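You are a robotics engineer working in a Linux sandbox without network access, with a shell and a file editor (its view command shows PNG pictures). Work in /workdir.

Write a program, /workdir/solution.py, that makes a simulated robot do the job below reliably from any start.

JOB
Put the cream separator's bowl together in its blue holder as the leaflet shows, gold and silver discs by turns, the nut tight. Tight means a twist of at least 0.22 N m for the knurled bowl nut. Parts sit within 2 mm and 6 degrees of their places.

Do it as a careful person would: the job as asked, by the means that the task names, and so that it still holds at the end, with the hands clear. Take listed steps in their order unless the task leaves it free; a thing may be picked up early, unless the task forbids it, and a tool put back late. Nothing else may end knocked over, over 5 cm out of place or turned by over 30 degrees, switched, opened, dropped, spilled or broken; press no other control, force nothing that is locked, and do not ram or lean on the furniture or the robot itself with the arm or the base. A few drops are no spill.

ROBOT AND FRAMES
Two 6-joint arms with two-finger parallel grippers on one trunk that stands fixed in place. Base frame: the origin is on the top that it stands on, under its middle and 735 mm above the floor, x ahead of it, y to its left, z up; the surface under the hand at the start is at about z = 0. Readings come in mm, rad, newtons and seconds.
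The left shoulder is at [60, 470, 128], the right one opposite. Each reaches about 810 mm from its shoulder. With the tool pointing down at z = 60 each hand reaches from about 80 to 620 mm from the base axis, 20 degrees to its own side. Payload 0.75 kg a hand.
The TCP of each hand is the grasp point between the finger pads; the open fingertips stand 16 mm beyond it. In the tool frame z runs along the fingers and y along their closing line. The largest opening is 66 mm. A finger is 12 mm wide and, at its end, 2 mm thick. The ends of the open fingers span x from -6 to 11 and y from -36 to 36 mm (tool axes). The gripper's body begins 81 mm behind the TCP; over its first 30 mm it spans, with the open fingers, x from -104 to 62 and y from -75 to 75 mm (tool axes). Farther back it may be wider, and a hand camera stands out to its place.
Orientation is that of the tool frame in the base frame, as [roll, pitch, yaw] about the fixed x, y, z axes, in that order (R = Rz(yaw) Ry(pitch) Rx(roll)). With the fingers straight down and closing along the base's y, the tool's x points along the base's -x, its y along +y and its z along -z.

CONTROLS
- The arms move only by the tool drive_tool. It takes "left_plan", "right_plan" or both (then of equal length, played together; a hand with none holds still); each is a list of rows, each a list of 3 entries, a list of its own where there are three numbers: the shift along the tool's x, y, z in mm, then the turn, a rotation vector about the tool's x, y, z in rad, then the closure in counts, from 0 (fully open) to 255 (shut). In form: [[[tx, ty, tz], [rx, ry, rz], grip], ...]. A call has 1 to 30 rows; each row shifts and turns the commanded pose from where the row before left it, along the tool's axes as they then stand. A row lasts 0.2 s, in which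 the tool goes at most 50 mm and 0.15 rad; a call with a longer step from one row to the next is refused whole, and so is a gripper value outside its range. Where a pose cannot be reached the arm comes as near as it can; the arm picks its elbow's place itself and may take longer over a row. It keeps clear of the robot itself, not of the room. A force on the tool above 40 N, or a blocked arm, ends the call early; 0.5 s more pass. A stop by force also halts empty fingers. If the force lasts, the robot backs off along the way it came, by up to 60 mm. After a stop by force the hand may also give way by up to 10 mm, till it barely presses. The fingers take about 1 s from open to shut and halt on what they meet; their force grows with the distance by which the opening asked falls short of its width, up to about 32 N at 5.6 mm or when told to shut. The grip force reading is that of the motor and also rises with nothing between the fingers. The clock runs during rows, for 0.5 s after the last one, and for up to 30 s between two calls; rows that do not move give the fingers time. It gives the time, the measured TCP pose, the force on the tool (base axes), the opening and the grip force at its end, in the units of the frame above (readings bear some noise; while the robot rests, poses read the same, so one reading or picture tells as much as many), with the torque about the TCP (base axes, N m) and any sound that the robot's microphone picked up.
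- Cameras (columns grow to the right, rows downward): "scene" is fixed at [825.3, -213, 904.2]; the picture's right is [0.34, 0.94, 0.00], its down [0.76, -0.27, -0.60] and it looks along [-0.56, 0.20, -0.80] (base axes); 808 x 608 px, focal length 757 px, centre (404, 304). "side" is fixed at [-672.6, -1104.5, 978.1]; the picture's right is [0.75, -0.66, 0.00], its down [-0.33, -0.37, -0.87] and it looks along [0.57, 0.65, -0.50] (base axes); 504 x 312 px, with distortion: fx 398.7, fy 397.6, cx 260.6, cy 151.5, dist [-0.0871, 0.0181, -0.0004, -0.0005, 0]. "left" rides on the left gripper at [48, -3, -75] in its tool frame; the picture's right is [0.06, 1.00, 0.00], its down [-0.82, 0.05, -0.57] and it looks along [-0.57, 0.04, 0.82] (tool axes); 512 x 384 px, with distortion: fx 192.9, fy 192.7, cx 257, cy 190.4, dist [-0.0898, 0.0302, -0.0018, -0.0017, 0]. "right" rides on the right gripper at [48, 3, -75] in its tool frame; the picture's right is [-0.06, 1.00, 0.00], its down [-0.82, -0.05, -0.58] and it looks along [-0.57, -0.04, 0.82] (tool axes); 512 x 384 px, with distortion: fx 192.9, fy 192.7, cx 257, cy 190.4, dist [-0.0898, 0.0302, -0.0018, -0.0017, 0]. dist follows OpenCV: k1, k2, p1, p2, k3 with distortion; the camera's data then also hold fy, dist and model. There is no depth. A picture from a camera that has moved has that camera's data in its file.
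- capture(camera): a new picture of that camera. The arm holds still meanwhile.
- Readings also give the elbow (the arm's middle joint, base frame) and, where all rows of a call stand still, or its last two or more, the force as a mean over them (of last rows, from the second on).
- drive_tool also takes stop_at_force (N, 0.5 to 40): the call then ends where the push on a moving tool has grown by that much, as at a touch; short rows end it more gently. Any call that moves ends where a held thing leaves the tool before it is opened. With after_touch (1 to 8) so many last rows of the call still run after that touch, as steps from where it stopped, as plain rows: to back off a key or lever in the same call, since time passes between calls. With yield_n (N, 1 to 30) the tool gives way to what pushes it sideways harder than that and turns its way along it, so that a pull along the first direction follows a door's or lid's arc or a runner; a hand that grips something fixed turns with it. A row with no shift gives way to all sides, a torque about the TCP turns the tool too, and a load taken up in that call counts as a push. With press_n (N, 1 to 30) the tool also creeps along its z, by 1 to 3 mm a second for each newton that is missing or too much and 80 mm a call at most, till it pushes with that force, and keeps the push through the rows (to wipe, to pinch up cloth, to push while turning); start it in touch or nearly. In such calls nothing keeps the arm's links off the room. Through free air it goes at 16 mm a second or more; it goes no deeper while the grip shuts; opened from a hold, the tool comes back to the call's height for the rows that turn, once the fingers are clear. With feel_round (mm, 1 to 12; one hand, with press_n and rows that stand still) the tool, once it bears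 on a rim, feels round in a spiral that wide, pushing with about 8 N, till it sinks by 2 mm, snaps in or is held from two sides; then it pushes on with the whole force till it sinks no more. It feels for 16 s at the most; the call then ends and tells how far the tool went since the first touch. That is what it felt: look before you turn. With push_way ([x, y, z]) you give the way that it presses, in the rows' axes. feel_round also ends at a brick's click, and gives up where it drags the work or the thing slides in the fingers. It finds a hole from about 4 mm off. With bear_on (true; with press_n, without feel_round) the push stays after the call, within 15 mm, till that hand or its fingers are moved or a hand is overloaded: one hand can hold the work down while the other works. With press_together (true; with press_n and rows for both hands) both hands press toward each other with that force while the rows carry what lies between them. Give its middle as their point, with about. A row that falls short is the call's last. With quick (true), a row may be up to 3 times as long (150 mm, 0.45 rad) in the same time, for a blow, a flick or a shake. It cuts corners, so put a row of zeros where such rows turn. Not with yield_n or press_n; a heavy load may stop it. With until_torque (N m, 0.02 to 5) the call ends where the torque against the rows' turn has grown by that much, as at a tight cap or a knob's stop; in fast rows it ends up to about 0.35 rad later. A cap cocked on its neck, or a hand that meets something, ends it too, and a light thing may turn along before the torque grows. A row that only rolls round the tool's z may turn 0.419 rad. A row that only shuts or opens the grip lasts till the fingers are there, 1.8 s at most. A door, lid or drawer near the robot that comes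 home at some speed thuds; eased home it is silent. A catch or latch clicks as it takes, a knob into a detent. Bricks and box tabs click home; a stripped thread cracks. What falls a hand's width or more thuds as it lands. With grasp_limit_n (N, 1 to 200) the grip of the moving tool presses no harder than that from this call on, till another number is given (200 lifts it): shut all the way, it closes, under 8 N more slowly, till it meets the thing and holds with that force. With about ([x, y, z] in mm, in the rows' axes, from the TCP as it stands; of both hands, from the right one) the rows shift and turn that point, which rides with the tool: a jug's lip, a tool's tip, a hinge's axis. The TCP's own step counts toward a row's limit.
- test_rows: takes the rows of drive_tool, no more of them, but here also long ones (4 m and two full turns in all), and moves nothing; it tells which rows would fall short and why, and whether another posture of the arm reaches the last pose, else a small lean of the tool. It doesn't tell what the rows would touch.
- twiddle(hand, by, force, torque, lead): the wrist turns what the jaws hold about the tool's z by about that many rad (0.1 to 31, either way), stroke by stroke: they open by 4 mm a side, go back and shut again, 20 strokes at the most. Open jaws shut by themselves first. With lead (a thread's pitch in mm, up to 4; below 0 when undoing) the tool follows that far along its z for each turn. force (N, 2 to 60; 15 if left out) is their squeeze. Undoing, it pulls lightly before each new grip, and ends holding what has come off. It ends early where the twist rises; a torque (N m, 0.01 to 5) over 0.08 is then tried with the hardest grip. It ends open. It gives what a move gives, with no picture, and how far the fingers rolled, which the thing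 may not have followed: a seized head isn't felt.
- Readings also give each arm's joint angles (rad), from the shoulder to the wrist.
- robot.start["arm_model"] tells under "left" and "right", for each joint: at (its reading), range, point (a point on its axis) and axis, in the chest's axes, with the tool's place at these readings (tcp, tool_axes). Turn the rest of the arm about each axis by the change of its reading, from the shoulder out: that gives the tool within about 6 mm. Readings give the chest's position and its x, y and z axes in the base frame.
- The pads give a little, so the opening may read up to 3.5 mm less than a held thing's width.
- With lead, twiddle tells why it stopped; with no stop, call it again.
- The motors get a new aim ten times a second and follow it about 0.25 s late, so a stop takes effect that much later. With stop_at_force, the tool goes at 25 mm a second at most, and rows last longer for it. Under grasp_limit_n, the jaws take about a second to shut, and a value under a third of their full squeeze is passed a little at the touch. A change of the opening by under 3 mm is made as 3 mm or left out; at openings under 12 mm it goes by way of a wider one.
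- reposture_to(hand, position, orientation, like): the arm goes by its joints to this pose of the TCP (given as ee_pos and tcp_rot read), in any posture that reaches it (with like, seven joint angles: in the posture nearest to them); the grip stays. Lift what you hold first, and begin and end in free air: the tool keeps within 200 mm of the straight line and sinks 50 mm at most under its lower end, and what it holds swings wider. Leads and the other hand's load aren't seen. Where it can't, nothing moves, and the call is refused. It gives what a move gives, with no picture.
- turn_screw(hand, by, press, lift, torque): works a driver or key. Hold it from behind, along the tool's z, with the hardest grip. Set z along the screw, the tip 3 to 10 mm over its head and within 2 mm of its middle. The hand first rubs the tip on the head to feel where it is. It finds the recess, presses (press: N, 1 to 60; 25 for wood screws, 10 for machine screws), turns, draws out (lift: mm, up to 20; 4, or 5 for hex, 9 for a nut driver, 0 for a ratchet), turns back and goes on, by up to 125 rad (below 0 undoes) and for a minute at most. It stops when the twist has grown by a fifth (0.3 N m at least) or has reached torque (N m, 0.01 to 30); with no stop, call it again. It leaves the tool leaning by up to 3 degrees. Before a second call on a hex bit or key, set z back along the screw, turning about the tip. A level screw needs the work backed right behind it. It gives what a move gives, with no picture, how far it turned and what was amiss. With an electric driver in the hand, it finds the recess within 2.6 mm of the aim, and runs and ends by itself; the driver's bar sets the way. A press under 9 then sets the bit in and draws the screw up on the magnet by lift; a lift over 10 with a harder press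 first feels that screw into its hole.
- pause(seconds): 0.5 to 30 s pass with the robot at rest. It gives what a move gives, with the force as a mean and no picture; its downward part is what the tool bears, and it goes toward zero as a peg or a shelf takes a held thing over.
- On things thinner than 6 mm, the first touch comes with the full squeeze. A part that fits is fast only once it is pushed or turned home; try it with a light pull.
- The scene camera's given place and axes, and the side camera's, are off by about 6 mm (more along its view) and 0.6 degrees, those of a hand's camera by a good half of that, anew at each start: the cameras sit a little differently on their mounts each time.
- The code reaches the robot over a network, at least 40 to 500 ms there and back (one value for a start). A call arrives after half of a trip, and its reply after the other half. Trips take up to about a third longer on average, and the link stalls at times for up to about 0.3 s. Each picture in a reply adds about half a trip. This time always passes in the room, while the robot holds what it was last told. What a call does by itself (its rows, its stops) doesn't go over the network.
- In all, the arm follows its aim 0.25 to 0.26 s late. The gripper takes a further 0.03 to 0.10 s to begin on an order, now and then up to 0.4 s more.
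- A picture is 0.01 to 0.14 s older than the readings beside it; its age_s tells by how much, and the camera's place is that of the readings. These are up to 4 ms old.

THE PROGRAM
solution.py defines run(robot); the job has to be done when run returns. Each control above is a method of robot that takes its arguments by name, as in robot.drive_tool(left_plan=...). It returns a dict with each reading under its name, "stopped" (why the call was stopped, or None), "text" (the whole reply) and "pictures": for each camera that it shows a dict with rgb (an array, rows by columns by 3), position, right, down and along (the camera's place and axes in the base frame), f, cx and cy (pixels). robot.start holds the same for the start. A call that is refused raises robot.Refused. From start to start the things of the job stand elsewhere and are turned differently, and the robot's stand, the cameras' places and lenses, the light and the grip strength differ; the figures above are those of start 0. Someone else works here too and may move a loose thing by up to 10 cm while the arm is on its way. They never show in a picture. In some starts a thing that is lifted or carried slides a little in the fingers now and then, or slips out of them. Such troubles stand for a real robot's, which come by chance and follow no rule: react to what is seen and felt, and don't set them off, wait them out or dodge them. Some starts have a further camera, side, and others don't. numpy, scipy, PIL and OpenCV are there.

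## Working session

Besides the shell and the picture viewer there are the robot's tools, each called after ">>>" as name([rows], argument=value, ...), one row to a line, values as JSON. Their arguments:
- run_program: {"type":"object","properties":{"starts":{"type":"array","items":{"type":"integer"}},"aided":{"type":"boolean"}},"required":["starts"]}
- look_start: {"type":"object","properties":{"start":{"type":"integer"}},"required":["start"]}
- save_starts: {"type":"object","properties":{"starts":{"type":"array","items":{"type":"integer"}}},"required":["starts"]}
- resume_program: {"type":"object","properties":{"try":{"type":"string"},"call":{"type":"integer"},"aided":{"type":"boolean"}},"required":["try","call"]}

Start 0 reads:
time_s: 0.0
left_ee_pos: [325.8, 136.2, 263.8]
left_tcp_rot: [3.126, -0.012, 3.136]
left_ft_force: [-0.1, 0.9, 0.4]
left_moment: [-0.06, -0.01, 0.0]
left_width: 66.0
left_finger_force: 0.0
left_joint angles: [0.899, 0.271, 0.0, 1.093, 0.0, 1.801, 0.894]
left_elbow: [146.0, 362.0, 401.0]
right_ee_pos: [322.6, -142.5, 265.2]
right_tcp_rot: [-3.126, -0.014, -3.136]
right_ft_force: [-0.5, -0.5, 0.8]
right_moment: [-0.01, 0.02, 0.01]
right_width: 66.0
right_finger_force: 0.1
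right_joint angles: [0.895, 0.244, 0.0, 1.124, 0.002, 1.794, 0.888]
right_elbow: [140.9, -368.1, 405.1]
chest position: [0.2, -0.0, 128.0]
chest axes: [[1.0, -0.0004, 0.0], [0.0004, 1.0, 0.0], [0.0, 0.0, 1.0]]
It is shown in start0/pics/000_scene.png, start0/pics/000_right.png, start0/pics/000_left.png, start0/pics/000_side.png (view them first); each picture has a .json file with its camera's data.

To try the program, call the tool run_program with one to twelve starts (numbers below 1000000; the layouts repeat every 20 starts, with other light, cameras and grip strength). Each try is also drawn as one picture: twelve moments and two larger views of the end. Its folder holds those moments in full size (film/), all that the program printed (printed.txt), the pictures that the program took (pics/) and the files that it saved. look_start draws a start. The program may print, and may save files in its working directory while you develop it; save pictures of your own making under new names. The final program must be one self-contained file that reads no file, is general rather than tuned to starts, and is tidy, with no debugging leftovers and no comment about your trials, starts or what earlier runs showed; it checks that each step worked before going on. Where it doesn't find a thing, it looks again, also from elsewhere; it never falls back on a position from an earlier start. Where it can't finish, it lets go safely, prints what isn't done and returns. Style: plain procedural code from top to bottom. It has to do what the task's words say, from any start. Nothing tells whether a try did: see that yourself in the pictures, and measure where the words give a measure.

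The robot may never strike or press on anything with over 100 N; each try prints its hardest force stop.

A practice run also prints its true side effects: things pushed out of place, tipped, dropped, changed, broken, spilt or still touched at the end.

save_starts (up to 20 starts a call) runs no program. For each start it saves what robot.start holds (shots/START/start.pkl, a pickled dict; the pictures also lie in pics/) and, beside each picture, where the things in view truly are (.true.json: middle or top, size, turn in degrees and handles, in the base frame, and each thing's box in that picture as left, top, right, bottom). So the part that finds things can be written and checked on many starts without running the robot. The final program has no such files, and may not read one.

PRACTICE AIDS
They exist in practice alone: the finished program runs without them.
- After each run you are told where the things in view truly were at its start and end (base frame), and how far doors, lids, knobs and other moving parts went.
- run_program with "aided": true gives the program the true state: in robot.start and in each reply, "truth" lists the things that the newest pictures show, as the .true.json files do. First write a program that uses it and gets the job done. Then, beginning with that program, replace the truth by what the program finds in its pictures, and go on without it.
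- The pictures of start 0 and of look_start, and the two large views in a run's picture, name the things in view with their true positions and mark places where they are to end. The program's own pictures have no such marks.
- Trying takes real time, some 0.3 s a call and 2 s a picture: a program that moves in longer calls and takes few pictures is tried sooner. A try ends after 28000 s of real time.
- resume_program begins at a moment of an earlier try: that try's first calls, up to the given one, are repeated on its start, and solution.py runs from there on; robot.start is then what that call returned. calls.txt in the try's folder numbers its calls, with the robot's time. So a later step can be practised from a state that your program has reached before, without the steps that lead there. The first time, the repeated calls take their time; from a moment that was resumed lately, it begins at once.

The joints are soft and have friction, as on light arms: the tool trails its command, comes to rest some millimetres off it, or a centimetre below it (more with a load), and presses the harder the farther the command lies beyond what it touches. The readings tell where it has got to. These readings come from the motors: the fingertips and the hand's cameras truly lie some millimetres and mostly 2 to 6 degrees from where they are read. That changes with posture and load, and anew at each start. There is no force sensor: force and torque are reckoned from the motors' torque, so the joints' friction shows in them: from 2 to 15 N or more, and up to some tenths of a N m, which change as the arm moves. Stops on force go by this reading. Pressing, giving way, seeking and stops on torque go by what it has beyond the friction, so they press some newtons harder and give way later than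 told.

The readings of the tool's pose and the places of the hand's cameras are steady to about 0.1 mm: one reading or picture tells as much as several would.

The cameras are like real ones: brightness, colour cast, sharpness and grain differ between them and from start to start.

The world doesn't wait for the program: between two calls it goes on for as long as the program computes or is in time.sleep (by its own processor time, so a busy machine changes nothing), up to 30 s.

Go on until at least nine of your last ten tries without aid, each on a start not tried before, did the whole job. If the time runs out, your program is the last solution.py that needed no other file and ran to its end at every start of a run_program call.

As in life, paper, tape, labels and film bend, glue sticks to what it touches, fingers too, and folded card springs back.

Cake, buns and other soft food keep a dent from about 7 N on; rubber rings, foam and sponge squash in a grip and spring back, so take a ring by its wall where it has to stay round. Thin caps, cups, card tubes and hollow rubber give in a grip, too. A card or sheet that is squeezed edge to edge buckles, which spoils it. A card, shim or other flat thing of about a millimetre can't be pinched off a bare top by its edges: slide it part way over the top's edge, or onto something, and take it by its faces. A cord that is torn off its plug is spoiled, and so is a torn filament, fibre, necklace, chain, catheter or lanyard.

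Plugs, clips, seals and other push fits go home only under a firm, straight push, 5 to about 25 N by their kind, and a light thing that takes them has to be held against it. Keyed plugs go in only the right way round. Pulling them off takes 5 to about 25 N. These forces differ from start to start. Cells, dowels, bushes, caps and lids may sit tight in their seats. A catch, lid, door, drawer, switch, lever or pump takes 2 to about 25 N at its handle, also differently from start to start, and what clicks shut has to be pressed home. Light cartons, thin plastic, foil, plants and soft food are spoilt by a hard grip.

```bash
cd /workdir; ls -laR . | head -60; nproc; free -g; python3 -c "import numpy, scipy, cv2, PIL; print(numpy.__version__, scipy.__version__, cv2.__version__, PIL.__version__)"
```

```text
.:
total 16
drwxr-xr-x  4 agent agent 4096 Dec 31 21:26 .
drwxr-xr-x 22 root  root  4096 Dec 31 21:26 ..
drwxr-xr-x  2 agent agent 4096 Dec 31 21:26 pics
drwxr-xr-x  3 agent agent 4096 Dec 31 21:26 start0

./pics:
total 8
drwxr-xr-x 2 agent agent 4096 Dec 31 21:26 .
drwxr-xr-x 4 agent agent 4096 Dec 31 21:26 ..

./start0:
total 12
drwxr-xr-x 3 agent agent 4096 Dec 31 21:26 .
drwxr-xr-x 4 agent agent 4096 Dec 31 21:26 ..
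drwxr-xr-x 2 agent agent 4096 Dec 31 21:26 pics

./start0/pics:
total 1668
drwxr-xr-x 2 agent agent   4096 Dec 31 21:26 .
drwxr-xr-x 3 agent agent   4096 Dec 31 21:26 ..
-rw-r--r-- 1 agent agent    274 Jan  1  1970 000_left.json
-rw-r--r-- 1 agent agent 296719 Jan  1  1970 000_left.png
-rw-r--r-- 1 agent agent    275 Jan  1  1970 000_right.json
-rw-r--r-- 1 agent agent 269966 Jan  1  1970 000_right.png
-rw-r--r-- 1 agent agent    194 Jan  1  1970 000_scene.json
-rw-r--r-- 1 agent agent 815208 Jan  1  1970 000_scene.png
-rw-r--r-- 1 agent agent    278 Jan  1  1970 000_side.json
-rw-r--r-- 1 agent agent 294557 Jan  1  1970 000_side.png
2
               total        used        free      shared  buff/cache   available
Mem:               3           0           3           0           0           3
Swap:              0           0           0
2.3.5 1.16.1 4.12.0 12.3.0
```

View /workdir/start0/pics/000_scene.png

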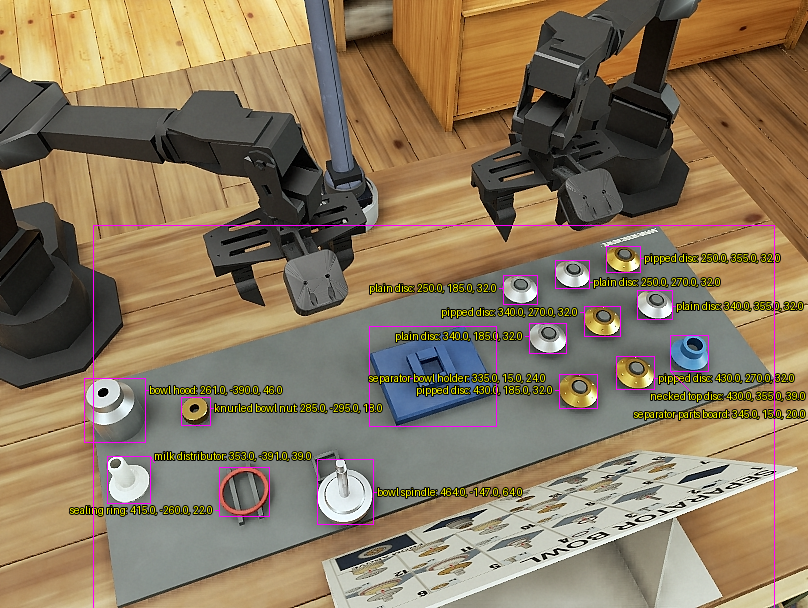

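View /workdir/start0/pics/000_right.png

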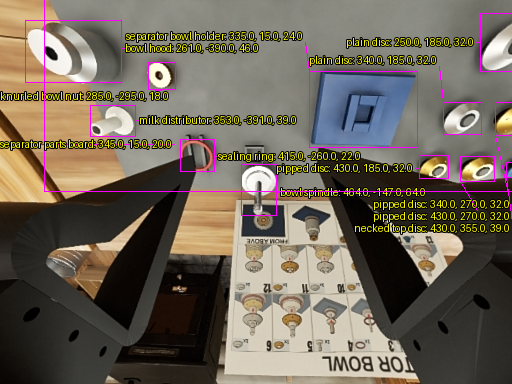

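View /workdir/start0/pics/000_left.png

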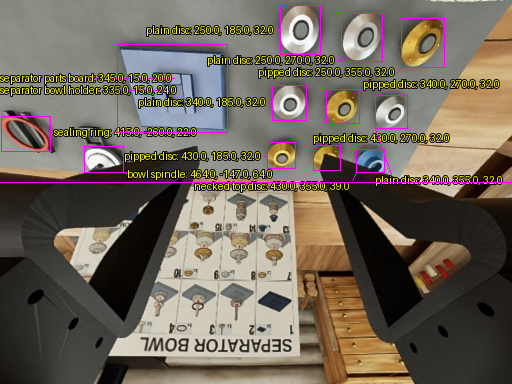

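View /workdir/start0/pics/000_side.png

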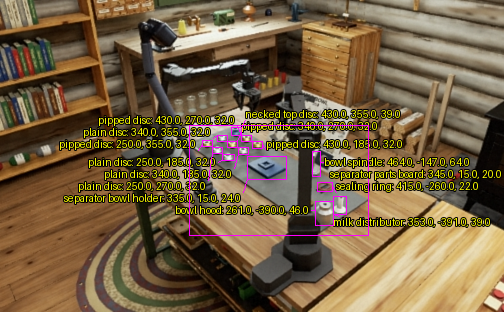

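>>> save_starts(starts=[0,1,2,3,4,5,6,7,8,9,10,11,12,13,14,15,16,17,18,19])

```text
shots/0: start.pkl, pics/000_scene.true.json, pics/000_right.true.json, pics/000_left.true.json, pics/000_side.true.json
shots/1: start.pkl, pics/000_scene.true.json, pics/000_right.true.json, pics/000_left.true.json, pics/000_side.true.json
shots/2: start.pkl, pics/000_scene.true.json, pics/000_right.true.json, pics/000_left.true.json, pics/000_side.true.json
shots/3: start.pkl, pics/000_scene.true.json, pics/000_right.true.json, pics/000_left.true.json, pics/000_side.true.json
shots/4: start.pkl, pics/000_scene.true.json, pics/000_right.true.json, pics/000_left.true.json, pics/000_side.true.json
shots/5: start.pkl, pics/000_scene.true.json, pics/000_right.true.json, pics/000_left.true.json, pics/000_side.true.json
shots/6: start.pkl, pics/000_scene.true.json, pics/000_right.true.json, pics/000_left.true.json, pics/000_side.true.json
shots/7: start.pkl, pics/000_scene.true.json, pics/000_right.true.json, pics/000_left.true.json, pics/000_side.true.json
shots/8: start.pkl, pics/000_scene.true.json, pics/000_right.true.json, pics/000_left.true.json, pics/000_side.true.json
shots/9: start.pkl, pics/000_scene.true.json, pics/000_right.true.json, pics/000_left.true.json, pics/000_side.true.json
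shots/10: start.pkl, pics/000_scene.true.json, pics/000_right.true.json, pics/000_left.true.json, pics/000_side.true.json
shots/11: start.pkl, pics/000_scene.true.json, pics/000_right.true.json, pics/000_left.true.json, pics/000_side.true.json
shots/12: start.pkl, pics/000_scene.true.json, pics/000_right.true.json, pics/000_left.true.json, pics/000_side.true.json
shots/13: start.pkl, pics/000_scene.true.json, pics/000_right.true.json, pics/000_left.true.json, pics/000_side.true.json
shots/14: start.pkl, pics/000_scene.true.json, pics/000_right.true.json, pics/000_left.true.json, pics/000_side.true.json
shots/15: start.pkl, pics/000_scene.true.json, pics/000_right.true.json, pics/000_left.true.json, pics/000_side.true.json
shots/16: start.pkl, pics/000_scene.true.json, pics/000_right.true.json, pics/000_left.true.json, pics/000_side.true.json
shots/17: start.pkl, pics/000_scene.true.json, pics/000_right.true.json, pics/000_left.true.json, pics/000_side.true.json
shots/18: start.pkl, pics/000_scene.true.json, pics/000_right.true.json, pics/000_left.true.json, pics/000_side.true.json
shots/19: start.pkl, pics/000_scene.true.json, pics/000_right.true.json, pics/000_left.true.json, pics/000_side.true.json
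```

```bash
cd /workdir; cat start0/pics/*.json; ls -R shots | head -40
```

```text
{"position": [278.4, 133.0, 339.4], "right": [-0.0542, 0.9984, 0.0173], "down": [0.8237, 0.0349, 0.566], "along": [0.5645, 0.0449, -0.8242], "f": 192.9, "cx": 257.0, "cy": 190.4, "fy": 192.7, "dist": [-0.0898, 0.0302, -0.0018, -0.0017, 0], "model": "radial", "age_s": 0.094}{"position": [275.8, -138.8, 340.5], "right": [0.0553, 0.9984, -0.0171], "down": [0.8241, -0.036, 0.5653], "along": [0.5638, -0.0453, -0.8247], "f": 192.9, "cx": 257.0, "cy": 190.4, "fy": 192.7, "dist": [-0.0898, 0.0302, -0.0018, -0.0017, 0], "model": "radial", "age_s": 0.1}{"position": [825.3, -213.0, 904.2], "right": [0.3354, 0.9421, 0.0], "down": [0.757, -0.2695, -0.5952], "along": [-0.5608, 0.1996, -0.8036], "f": 756.7, "cx": 404.0, "cy": 304.0, "age_s": 0.093}{"position": [-672.6, -1104.5, 978.1], "right": [0.7496, -0.6619, 0.0], "down": [-0.3292, -0.3728, -0.8675], "along": [0.5742, 0.6503, -0.4974], "f": 398.7, "cx": 260.6, "cy": 151.5, "fy": 397.6, "dist": [-0.0871, 0.0181, -0.0004, -0.0005, 0], "model": "radial", "age_s": 0.108}shots:
0
1
10
11
12
13
14
15
16
17
18
19
2
3
4
5
6
7
8
9

shots/0:
pics
start.pkl

shots/0/pics:
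000_left.json
000_left.png
000_left.true.json
000_right.json
000_right.png
000_right.true.json
000_scene.json
000_scene.png
000_scene.true.json
000_side.json
000_side.png
000_side.true.json
```

```bash
cd /workdir; cat shots/0/pics/000_scene.true.json; python3 -c "
import pickle
d=pickle.load(open('shots/0/start.pkl','rb'))
for k,v in d.items():
    if k=='pictures':
        for c,p in v.items(): print(c,{a:(b if a!='rgb' else b.shape) for a,b in p.items()})
    else: print(k,repr(v))
"
```

```text
{"time_s": 0.0, "things": [{"name": "bowl spindle", "centre": [464.0, -147.0, 64.0], "size": [66.0, 66.0, 109.0], "yaw": 66.0, "tilt": 0, "foot_top_z": [9.0, 118.0], "box": [317, 459, 373, 524]}, {"name": "sealing ring", "centre": [415.0, -260.0, 22.0], "size": [60.0, 60.0, 5.0], "yaw": -90.0, "tilt": 0, "foot_top_z": [19.0, 24.0], "box": [219, 467, 269, 516]}, {"name": "milk distributor", "centre": [353.0, -391.0, 39.0], "size": [48.0, 48.0, 60.0], "yaw": -34.0, "tilt": 0, "foot_top_z": [9.0, 69.0], "box": [107, 456, 150, 503]}, {"name": "pipped disc", "centre": [340.0, 270.0, 32.0], "size": [50.0, 50.0, 12.0], "yaw": -90.0, "tilt": 0, "foot_top_z": [26.0, 38.0], "box": [584, 306, 620, 336]}, {"name": "plain disc", "centre": [250.0, 185.0, 32.0], "size": [50.0, 50.0, 12.0], "yaw": -90.0, "tilt": 0, "foot_top_z": [26.0, 38.0], "box": [503, 275, 537, 304]}, {"name": "pipped disc", "centre": [250.0, 355.0, 32.0], "size": [50.0, 50.0, 12.0], "yaw": -90.0, "tilt": 0, "foot_top_z": [26.0, 38.0], "box": [606, 246, 640, 272]}, {"name": "plain disc", "centre": [340.0, 185.0, 32.0], "size": [50.0, 50.0, 12.0], "yaw": -90.0, "tilt": 0, "foot_top_z": [26.0, 38.0], "box": [529, 323, 566, 353]}, {"name": "pipped disc", "centre": [430.0, 270.0, 32.0], "size": [50.0, 50.0, 12.0], "yaw": -90.0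, "tilt": 0, "foot_top_z": [26.0, 38.0], "box": [616, 356, 654, 389]}, {"name": "plain disc", "centre": [340.0, 355.0, 32.0], "size": [50.0, 50.0, 12.0], "yaw": -90.0, "tilt": 0, "foot_top_z": [26.0, 38.0], "box": [637, 290, 672, 319]}, {"name": "pipped disc", "centre": [430.0, 185.0, 32.0], "size": [50.0, 50.0, 12.0], "yaw": -90.0, "tilt": 0, "foot_top_z": [26.0, 38.0], "box": [559, 374, 597, 408]}, {"name": "plain disc", "centre": [250.0, 270.0, 32.0], "size": [50.0, 50.0, 12.0], "yaw": -90.0, "tilt": 0, "foot_top_z": [26.0, 38.0], "box": [555, 260, 589, 288]}, {"name": "necked top disc", "centre": [430.0, 355.0, 39.0], "size": [50.0, 50.0, 26.0], "yaw": -90.0, "tilt": 0, "foot_top_z": [26.0, 52.0], "box": [670, 335, 708, 371]}, {"name": "bowl hood", "centre": [261.0, -390.0, 46.0], "size": [61.0, 61.0, 74.0], "yaw": 38.0, "tilt": 0, "foot_top_z": [9.0, 84.0], "box": [84, 378, 145, 442]}, {"name": "knurled bowl nut", "centre": [285.0, -295.0, 18.0], "size": [34.0, 34.0, 17.0], "yaw": -90.0, "tilt": 0, "foot_top_z": [9.0, 26.0], "box": [181, 397, 210, 425]}, {"name": "separator bowl holder", "centre": [335.0, 15.0, 24.0], "size": [140.0, 110.0, 30.0], "yaw": -90.0, "tilt": 0, "foot_top_z": [9.0, 39.0], "box": [369, 326, 496, 426]}, {"name": "separator parts board", "centre": [345.0, 15.0, 20.0], "size": [880.0, 300.0, 40.0], "yaw": -90.0, "tilt": 0, "foot_top_z": [0.0, 40.0], "box": [93, 225, 774, 608]}]}stopped None
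text 'time_s: 0.0\nleft_ee_pos: [325.8, 136.2, 263.8]\nleft_tcp_rot: [3.126, -0.012, 3.136]\nleft_ft_force: [-0.1, 0.9, 0.4]\nleft_moment: [-0.06, -0.01, 0.0]\nleft_width: 66.0\nleft_finger_force: 0.0\nleft_joint angles: [0.899, 0.271, 0.0, 1.093, 0.0, 1.801, 0.894]\nleft_elbow: [146.0, 362.0, 401.0]\nright_ee_pos: [322.6, -142.5, 265.2]\nright_tcp_rot: [-3.126, -0.014, -3.136]\nright_ft_force: [-0.5, -0.5, 0.8]\nright_moment: [-0.01, 0.02, 0.01]\nright_width: 66.0\nright_finger_force: 0.1\nright_joint angles: [0.895, 0.244, 0.0, 1.124, 0.002, 1.794, 0.888]\nright_elbow: [140.9, -368.1, 405.1]\nchest position: [0.2, -0.0, 128.0]\nchest axes: [[1.0, -0.0004, 0.0], [0.0004, 1.0, 0.0], [0.0, 0.0, 1.0]]'
time_s 0.0
left_ee_pos [325.8, 136.2, 263.8]
left_tcp_rot [3.126, -0.012, 3.136]
left_ft_force [-0.1, 0.9, 0.4]
left_moment [-0.06, -0.01, 0.0]
left_width 66.0
left_finger_force 0.0
left_joint angles [0.899, 0.271, 0.0, 1.093, 0.0, 1.801, 0.894]
left_elbow [146.0, 362.0, 401.0]
right_ee_pos [322.6, -142.5, 265.2]
right_tcp_rot [-3.126, -0.014, -3.136]
right_ft_force [-0.5, -0.5, 0.8]
right_moment [-0.01, 0.02, 0.01]
right_width 66.0
right_finger_force 0.1
right_joint angles [0.895, 0.244, 0.0, 1.124, 0.002, 1.794, 0.888]
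right_elbow [140.9, -368.1, 405.1]
chest position [0.2, -0.0, 128.0]
chest axes [[1.0, -0.0004, 0.0], [0.0004, 1.0, 0.0], [0.0, 0.0, 1.0]]
scene {'position': array([ 825.3, -213. ,  904.2]), 'right': array([0.3354, 0.9421, 0.    ]), 'down': array([ 0.757 , -0.2695, -0.5952]), 'along': array([-0.5608,  0.1996, -0.8036]), 'f': 756.7, 'cx': 404.0, 'cy': 304.0, 'age_s': 0.093, 'rgb': (608, 808, 3)}
right {'position': array([ 275.8, -138.8,  340.5]), 'right': array([ 0.0553,  0.9984, -0.0171]), 'down': array([ 0.8241, -0.036 ,  0.5653]), 'along': array([ 0.5638, -0.0453, -0.8247]), 'f': 192.9, 'cx': 257.0, 'cy': 190.4, 'fy': 192.7, 'dist': array([-0.0898,  0.0302, -0.0018, -0.0017,  0.    ]), 'model': 'radial', 'age_s': 0.1, 'rgb': (384, 512, 3)}
left {'position': array([278.4, 133. , 339.4]), 'right': array([-0.0542,  0.9984,  0.0173]), 'down': array([0.8237, 0.0349, 0.566 ]), 'along': array([ 0.5645,  0.0449, -0.8242]), 'f': 192.9, 'cx': 257.0, 'cy': 190.4, 'fy': 192.7, 'dist': array([-0.0898,  0.0302, -0.0018, -0.0017,  0.    ]), 'model': 'radial', 'age_s': 0.094, 'rgb': (384, 512, 3)}
side {'position': array([ -672.6, -1104.5,   978.1]), 'right': array([ 0.7496, -0.6619,  0.    ]), 'down': array([-0.3292, -0.3728, -0.8675]), 'along': array([ 0.5742,  0.6503, -0.4974]), 'f': 398.7, 'cx': 260.6, 'cy': 151.5, 'fy': 397.6, 'dist': array([-0.0871,  0.0181, -0.0004, -0.0005,  0.    ]), 'model': 'radial', 'age_s': 0.108, 'rgb': (312, 504, 3)}
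arm_model {'left': {'at': [0.89832, 0.26965, 0.00017, 1.0917, 0.00035, 1.80153, 0.89291], 'range': [[-3.05433, 3.05433], [-1.81514, 1.22173], [0.0, 0.0], [0.03491, 3.10669], [-3.05433, 3.05433], [-1.8326, 2.19911], [-3.05433, 3.05433]], 'point': [[60.0, 470.0, -48.0], [60.0, 470.0, 0.0], [60.0, 470.0, 0.0], [145.5, 362.6, 273.3], [267.4, 209.5, 314.9], [328.3, 133.0, 335.7], [326.9, 134.7, 230.9]], 'axis': [[0.0, 0.0, -1.0], [0.7823, 0.6229, 0.0], [0.0, 0.0, 0.0], [0.7823, 0.6229, 0.0], [-0.6093, 0.7653, -0.2078], [0.7824, 0.6228, -0.0004], [0.0137, -0.0165, 0.9998]], 'slides': [False, False, False, False, False, False, False], 'tcp': [325.7, 136.3, 136.0], 'tool_axes': [[-0.9999, 0.0046, 0.0129], [0.0048, 0.9999, 0.0165], [-0.0129, 0.0165, -0.9998]]}, 'right': {'at': [0.89483, 0.24487, 0.0, 1.12347, 0.00122, 1.79507, 0.88907], 'range': [[-3.05433, 3.05433], [-1.81514, 1.22173], [0.0, 0.0], [0.03491, 3.10669], [-3.05433, 3.05433], [-1.8326, 2.19911], [-3.05433, 3.05433]], 'point': [[60.0, -470.0, -48.0], [60.0, -470.0, 0.0], [60.0, -470.0, 0.0], [141.6, -368.2, 276.6], [264.2, -215.4, 316.9], [325.5, -138.9, 337.0], [324.0, -140.6, 232.2]], 'axis': [[0.0, 0.0, 1.0], [-0.7801, 0.6256, 0.0], [0.0, 0.0, 0.0], [-0.7801, 0.6256, 0.0], [0.6129, 0.7642, 0.201], [-0.7803, 0.6255, 0.0012], [-0.0146, -0.0162, -0.9998]], 'slides': [False, False, False, False, False, False, False], 'tcp': [322.7, -142.2, 137.3], 'tool_axes': [[-0.9999, -0.0052, 0.0139], [-0.0054, 0.9999, -0.0162], [-0.0138, -0.0162, -0.9998]]}}
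```

View /workdir/shots/0/pics/000_scene.png

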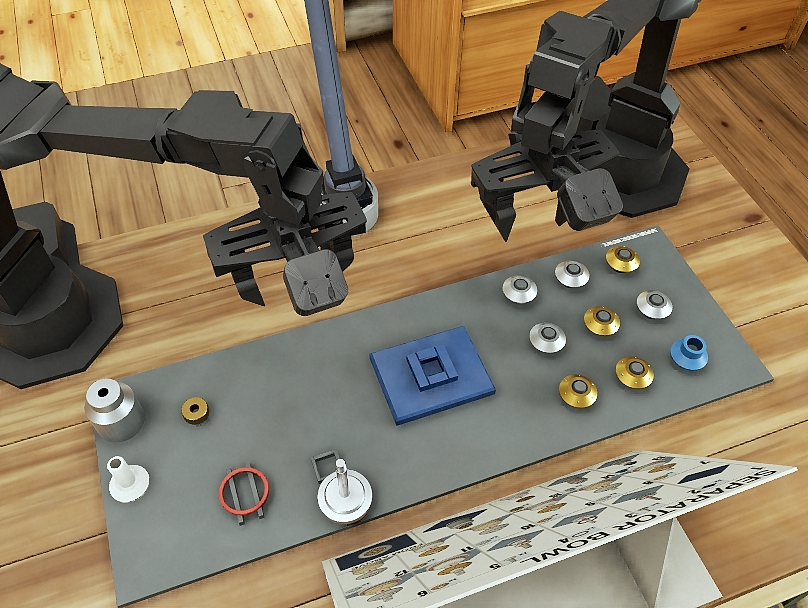

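```bash
cd /workdir; mkdir -p dev; python3 -c "
import json,pickle,numpy as np
for s in range(20):
    t=json.load(open(f'shots/{s}/pics/000_scene.true.json'))['things']
    d=pickle.load(open(f'shots/{s}/start.pkl','rb'))
    print('---',s,d['pictures']['scene']['position'],d['pictures']['scene']['f'],d['pictures']['scene']['rgb'].shape,d['pictures']['left']['f'],d['left_ee_pos'],d['right_ee_pos'],d['chest position'])
    print('  '+'; '.join(f\"{x['name'].split()[-1] if 'disc' not in x['name'] else x['name'][:3]} {x['centre'][0]:.0f},{x['centre'][1]:.0f},{x['centre'][2]:.0f} y{x['yaw']:.0f}\" for x in t))
"
python3 -c "
from PIL import Image
for k in range(2):
    W=Image.new('RGB',(4*500,3*376))
    for i in range(10):
        im=Image.open(f'/workdir/shots/{k*10+i}/pics/000_scene.png').resize((500,376))
        W.paste(im,((i%4)*500,(i//4)*376))
    W.save(f'/workdir/dev/m{k}.png')
"
```

```text
--- 0 [ 825.3 -213.   904.2] 756.7 (608, 808, 3) 192.9 [325.8, 136.2, 263.8] [322.6, -142.5, 265.2] [0.2, -0.0, 128.0]
  spindle 464,-147,64 y66; ring 415,-260,22 y-90; distributor 353,-391,39 y-34; pip 340,270,32 y-90; pla 250,185,32 y-90; pip 250,355,32 y-90; pla 340,185,32 y-90; pip 430,270,32 y-90; pla 340,355,32 y-90; pip 430,185,32 y-90; pla 250,270,32 y-90; nec 430,355,39 y-90; hood 261,-390,46 y38; nut 285,-295,18 y-90; holder 335,15,24 y-90; board 345,15,20 y-90
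--- 1 [ 965.5 -376.6 1196.5] 835.2 (608, 808, 3) 192.9 [411.9, 384.2, 264.0] [286.0, -14.9, 222.1] [0.0, -0.2, 128.0]
  spindle 457,82,64 y57; ring 415,-210,22 y-90; distributor 367,-374,39 y-142; pip 340,320,32 y-90; pla 250,235,32 y-90; pip 250,405,32 y-90; pla 340,235,32 y-90; pip 430,320,32 y-90; pla 340,405,32 y-90; pip 430,235,32 y-90; pla 250,320,32 y-90; nec 430,405,39 y-90; hood 239,-124,46 y-179; nut 263,-201,18 y132; holder 335,65,24 y-90; board 345,65,20 y-90
--- 2 [1050.1 -171.5  705.8] 680.6 (608, 808, 3) 192.9 [335.1, 110.0, 222.7] [303.4, -182.3, 288.6] [0.0, -0.1, 128.0]
  spindle 360,-206,64 y96; ring 415,-360,22 y-90; distributor 481,-519,39 y5; pip 340,170,32 y-90; pla 250,85,32 y-90; pip 250,255,32 y-90; pla 340,85,32 y-90; pip 430,170,32 y-90; pla 340,255,32 y-90; pip 430,85,32 y-90; pla 250,170,32 y-90; nec 430,255,39 y-90; hood 234,-229,46 y-34; nut 269,-353,18 y145; holder 335,-85,24 y-90; board 345,-85,20 y-90
--- 3 [ 909.2 -448.6  726.9] 788.5 (608, 808, 3) 192.9 [327.1, 133.5, 223.7] [327.1, -129.8, 223.7] [-0.0, -0.0, 128.2]
  spindle 459,-94,64 y-40; ring 415,-310,22 y-90; distributor 307,-433,39 y68; pip 340,220,32 y-90; pla 250,135,32 y-90; pip 250,305,32 y-90; pla 340,135,32 y-90; pip 430,220,32 y-90; pla 340,305,32 y-90; pip 430,135,32 y-90; pla 250,220,32 y-90; nec 430,305,39 y-90; hood 222,-207,46 y-67; nut 292,-302,18 y45; holder 335,-35,24 y-90; board 345,-35,20 y-90
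--- 4 [ 711.8 -683.2  631.4] 693.9 (608, 808, 3) 192.9 [349.6, 229.0, 224.2] [344.3, -69.6, 222.3] [0.0, -0.1, 128.0]
  spindle 327,-188,64 y-75; ring 415,-260,22 y-90; distributor 489,-384,39 y-140; pip 340,270,32 y-90; pla 250,185,32 y-90; pip 250,355,32 y-90; pla 340,185,32 y-90; pip 430,270,32 y-90; pla 340,355,32 y-90; pip 430,185,32 y-90; pla 250,270,32 y-90; nec 430,355,39 y-90; hood 198,-115,46 y-165; nut 285,-295,18 y-90; holder 335,15,24 y-90; board 345,15,20 y-90
--- 5 [ 902.8 -481.6  697.5] 761.7 (608, 808, 3) 192.9 [322.0, 145.5, 247.6] [323.1, -141.9, 267.8] [-0.2, -0.0, 128.1]
  spindle 461,-156,64 y102; ring 415,-360,22 y-90; distributor 455,-437,39 y125; pip 340,170,32 y-90; pla 250,85,32 y-90; pip 250,255,32 y-90; pla 340,85,32 y-90; pip 430,170,32 y-90; pla 340,255,32 y-90; pip 430,85,32 y-90; pla 250,170,32 y-90; nec 430,255,39 y-90; hood 293,-238,46 y-56; nut 272,-420,18 y-143; holder 335,-85,24 y-90; board 345,-85,20 y-90
--- 6 [-98.9 380.5 867.2] 826.7 (608, 808, 3) 192.9 [339.6, 244.6, 269.0] [344.7, -65.2, 222.0] [0.2, 0.2, 128.0]
  spindle 452,-60,64 y40; ring 415,-260,22 y-90; distributor 510,-370,36 y-65; pip 340,270,32 y-90; pla 250,185,32 y-90; pip 250,355,32 y-90; pla 340,185,32 y-90; pip 430,270,32 y-90; pla 340,355,32 y-90; pip 430,185,32 y-90; pla 250,270,32 y-90; nec 430,355,39 y-90; hood 276,-241,46 y12; nut 302,-327,18 y-46; holder 335,15,24 y-90; board 345,15,20 y-90
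--- 7 [-419.8 -903.9 1387.5] 835.2 (608, 808, 3) 192.9 [343.8, 81.1, 252.8] [342.8, -238.3, 224.6] [0.2, 0.1, 127.9]
  spindle 415,-255,64 y-90; ring 415,-360,22 y-90; distributor 317,-309,39 y143; pip 340,170,32 y-90; pla 250,85,32 y-90; pip 250,255,32 y-90; pla 340,85,32 y-90; pip 430,170,32 y-90; pla 340,255,32 y-90; pip 430,85,32 y-90; pla 250,170,32 y-90; nec 430,255,39 y-90; hood 175,-241,43 y-26; nut 289,-430,18 y-64; holder 335,-85,24 y-90; board 345,-85,20 y-90
--- 8 [658.2 608.6 720.8] 698.8 (608, 808, 3) 192.9 [308.1, 173.9, 250.4] [337.6, -98.6, 250.5] [-0.1, -0.1, 128.0]
  spindle 458,-167,64 y-158; ring 415,-260,22 y-90; distributor 332,-368,39 y51; pip 340,270,32 y-90; pla 250,185,32 y-90; pip 250,355,32 y-90; pla 340,185,32 y-90; pip 430,270,32 y-90; pla 340,355,32 y-90; pip 430,185,32 y-90; pla 250,270,32 y-90; nec 430,355,39 y-90; hood 285,-220,46 y18; nut 285,-295,18 y-90; holder 335,15,24 y-90; board 345,15,20 y-90
--- 9 [-430.2 -862.2 1379.5] 835.2 (608, 808, 3) 192.9 [319.3, 151.8, 268.9] [303.8, -180.3, 261.3] [0.2, 0.0, 128.2]
  spindle 441,-112,64 y-79; ring 415,-360,22 y-90; distributor 319,-394,39 y75; pip 340,170,32 y-90; pla 250,85,32 y-90; pip 250,255,32 y-90; pla 340,85,32 y-90; pip 430,170,32 y-90; pla 340,255,32 y-90; pip 430,85,32 y-90; pla 250,170,32 y-90; nec 430,255,39 y-90; hood 207,-210,46 y31; nut 220,-295,18 y74; holder 335,-85,24 y-90; board 345,-85,20 y-90
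--- 10 [977.  178.7 780.1] 730.3 (608, 808, 3) 192.9 [351.4, 226.1, 223.9] [345.8, -63.8, 222.1] [0.0, 0.0, 127.9]
  spindle 458,-178,64 y-8; ring 415,-260,22 y-90; distributor 476,-443,35 y-32; pip 340,270,32 y-90; pla 250,185,32 y-90; pip 250,355,32 y-90; pla 340,185,32 y-90; pip 430,270,32 y-90; pla 340,355,32 y-90; pip 430,185,32 y-90; pla 250,270,32 y-90; nec 430,355,39 y-90; hood 210,-165,46 y-140; nut 260,-312,18 y-73; holder 335,15,24 y-90; board 345,15,20 y-90
--- 11 [657.6 348.4 873.9] 683.4 (608, 808, 3) 192.9 [341.7, 84.8, 222.5] [298.5, -190.0, 287.5] [-0.0, -0.1, 128.1]
  spindle 452,-179,64 y-20; ring 415,-360,22 y-90; distributor 508,-463,36 y55; pip 340,170,32 y-90; pla 250,85,32 y-90; pip 250,255,32 y-90; pla 340,85,32 y-90; pip 430,170,32 y-90; pla 340,255,32 y-90; pip 430,85,32 y-90; pla 250,170,32 y-90; nec 430,255,39 y-90; hood 245,-215,46 y95; nut 288,-511,18 y-77; holder 335,-85,24 y-90; board 345,-85,20 y-90
--- 12 [ 966.1 -879.9  889.2] 835.2 (608, 808, 3) 192.9 [383.6, 259.6, 224.5] [338.8, -92.1, 222.3] [-0.0, -0.1, 128.2]
  spindle 365,-139,64 y-29; ring 415,-260,22 y-90; distributor 436,-439,36 y-72; pip 340,270,32 y-90; pla 250,185,32 y-90; pip 250,355,32 y-90; pla 340,185,32 y-90; pip 430,270,32 y-90; pla 340,355,32 y-90; pip 430,185,32 y-90; pla 250,270,32 y-90; nec 430,355,39 y-90; hood 226,-157,46 y-43; nut 293,-333,18 y87; holder 335,15,24 y-90; board 345,15,20 y-90
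--- 13 [ 771.5 -749.5  719.8] 649.9 (608, 808, 3) 192.9 [327.8, 132.1, 264.4] [313.9, -160.8, 257.1] [0.0, -0.0, 128.0]
  spindle 458,-145,64 y28; ring 415,-360,22 y-90; distributor 472,-543,35 y39; pip 340,170,32 y-90; pla 250,85,32 y-90; pip 250,255,32 y-90; pla 340,85,32 y-90; pip 430,170,32 y-90; pla 340,255,32 y-90; pip 430,85,32 y-90; pla 250,170,32 y-90; nec 430,255,39 y-90; hood 180,-226,44 y148; nut 271,-351,18 y-153; holder 335,-85,24 y-90; board 345,-85,20 y-90
--- 14 [ 836.1 -162.6  906.8] 777.1 (608, 808, 3) 192.9 [334.4, 251.8, 224.7] [346.9, -54.7, 221.8] [-0.1, 0.0, 127.9]
  spindle 371,-130,64 y143; ring 415,-260,22 y-90; distributor 491,-264,39 y-76; pip 340,270,32 y-90; pla 250,185,32 y-90; pip 250,355,32 y-90; pla 340,185,32 y-90; pip 430,270,32 y-90; pla 340,355,32 y-90; pip 430,185,32 y-90; pla 250,270,32 y-90; nec 430,355,39 y-90; hood 264,-188,46 y-170; nut 296,-407,18 y131; holder 335,15,24 y-90; board 345,15,20 y-90
--- 15 [ 883.7 -192.6  854.1] 773.0 (608, 808, 3) 192.9 [330.4, 124.2, 223.2] [323.0, -141.5, 268.7] [-0.0, 0.3, 128.1]
  spindle 427,-215,64 y131; ring 415,-360,22 y-90; distributor 345,-463,39 y73; pip 340,170,32 y-90; pla 250,85,32 y-90; pip 250,255,32 y-90; pla 340,85,32 y-90; pip 430,170,32 y-90; pla 340,255,32 y-90; pip 430,85,32 y-90; pla 250,170,32 y-90; nec 430,255,39 y-90; hood 245,-233,46 y-72; nut 287,-366,18 y46; holder 335,-85,24 y-90; board 345,-85,20 y-90
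--- 16 [ 944.3 -512.6 1136.3] 835.2 (608, 808, 3) 192.9 [363.5, 256.9, 224.4] [336.5, -102.8, 249.1] [-0.2, -0.1, 128.0]
  spindle 358,-110,64 y-16; ring 415,-260,22 y-90; distributor 473,-390,39 y90; pip 340,270,32 y-90; pla 250,185,32 y-90; pip 250,355,32 y-90; pla 340,185,32 y-90; pip 430,270,32 y-90; pla 340,355,32 y-90; pip 430,185,32 y-90; pla 250,270,32 y-90; nec 430,355,39 y-90; hood 219,-189,46 y-158; nut 280,-350,18 y-110; holder 335,15,24 y-90; board 345,15,20 y-90
--- 17 [1059.5 -353.1 1141.5] 835.2 (608, 808, 3) 192.9 [322.2, 144.8, 223.9] [334.5, -108.6, 223.2] [0.3, 0.1, 128.0]
  spindle 376,-216,64 y87; ring 415,-310,22 y-90; distributor 325,-440,39 y75; pip 340,220,32 y-90; pla 250,135,32 y-90; pip 250,305,32 y-90; pla 340,135,32 y-90; pip 430,220,32 y-90; pla 340,305,32 y-90; pip 430,135,32 y-90; pla 250,220,32 y-90; nec 430,305,39 y-90; hood 252,-174,46 y162; nut 272,-310,18 y163; holder 335,-35,24 y-90; board 345,-35,20 y-90
--- 18 [ 852.3 -593.   720.5] 835.2 (608, 808, 3) 192.9 [345.2, 69.4, 222.5] [299.0, -188.7, 298.2] [-0.2, 0.1, 127.9]
  spindle 474,-259,64 y98; ring 415,-360,22 y-90; distributor 342,-487,39 y135; pip 340,170,32 y-90; pla 250,85,32 y-90; pip 250,255,32 y-90; pla 340,85,32 y-90; pip 430,170,32 y-90; pla 340,255,32 y-90; pip 430,85,32 y-90; pla 250,170,32 y-90; nec 430,255,39 y-90; hood 237,-262,46 y16; nut 301,-360,18 y18; holder 335,-85,24 y-90; board 345,-85,20 y-90
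--- 19 [-530.9 -873.3 1283.2] 835.2 (608, 808, 3) 192.9 [361.5, 208.6, 224.1] [342.3, -79.9, 222.2] [-0.1, -0.0, 127.9]
  spindle 369,-68,64 y51; ring 415,-210,22 y-90; distributor 519,-224,30 y12; pip 340,320,32 y-90; pla 250,235,32 y-90; pip 250,405,32 y-90; pla 340,235,32 y-90; pip 430,320,32 y-90; pla 340,405,32 y-90; pip 430,235,32 y-90; pla 250,320,32 y-90; nec 430,405,39 y-90; hood 297,-339,46 y58; nut 260,-137,18 y-108; holder 335,65,24 y-90; board 345,65,20 y-90
```

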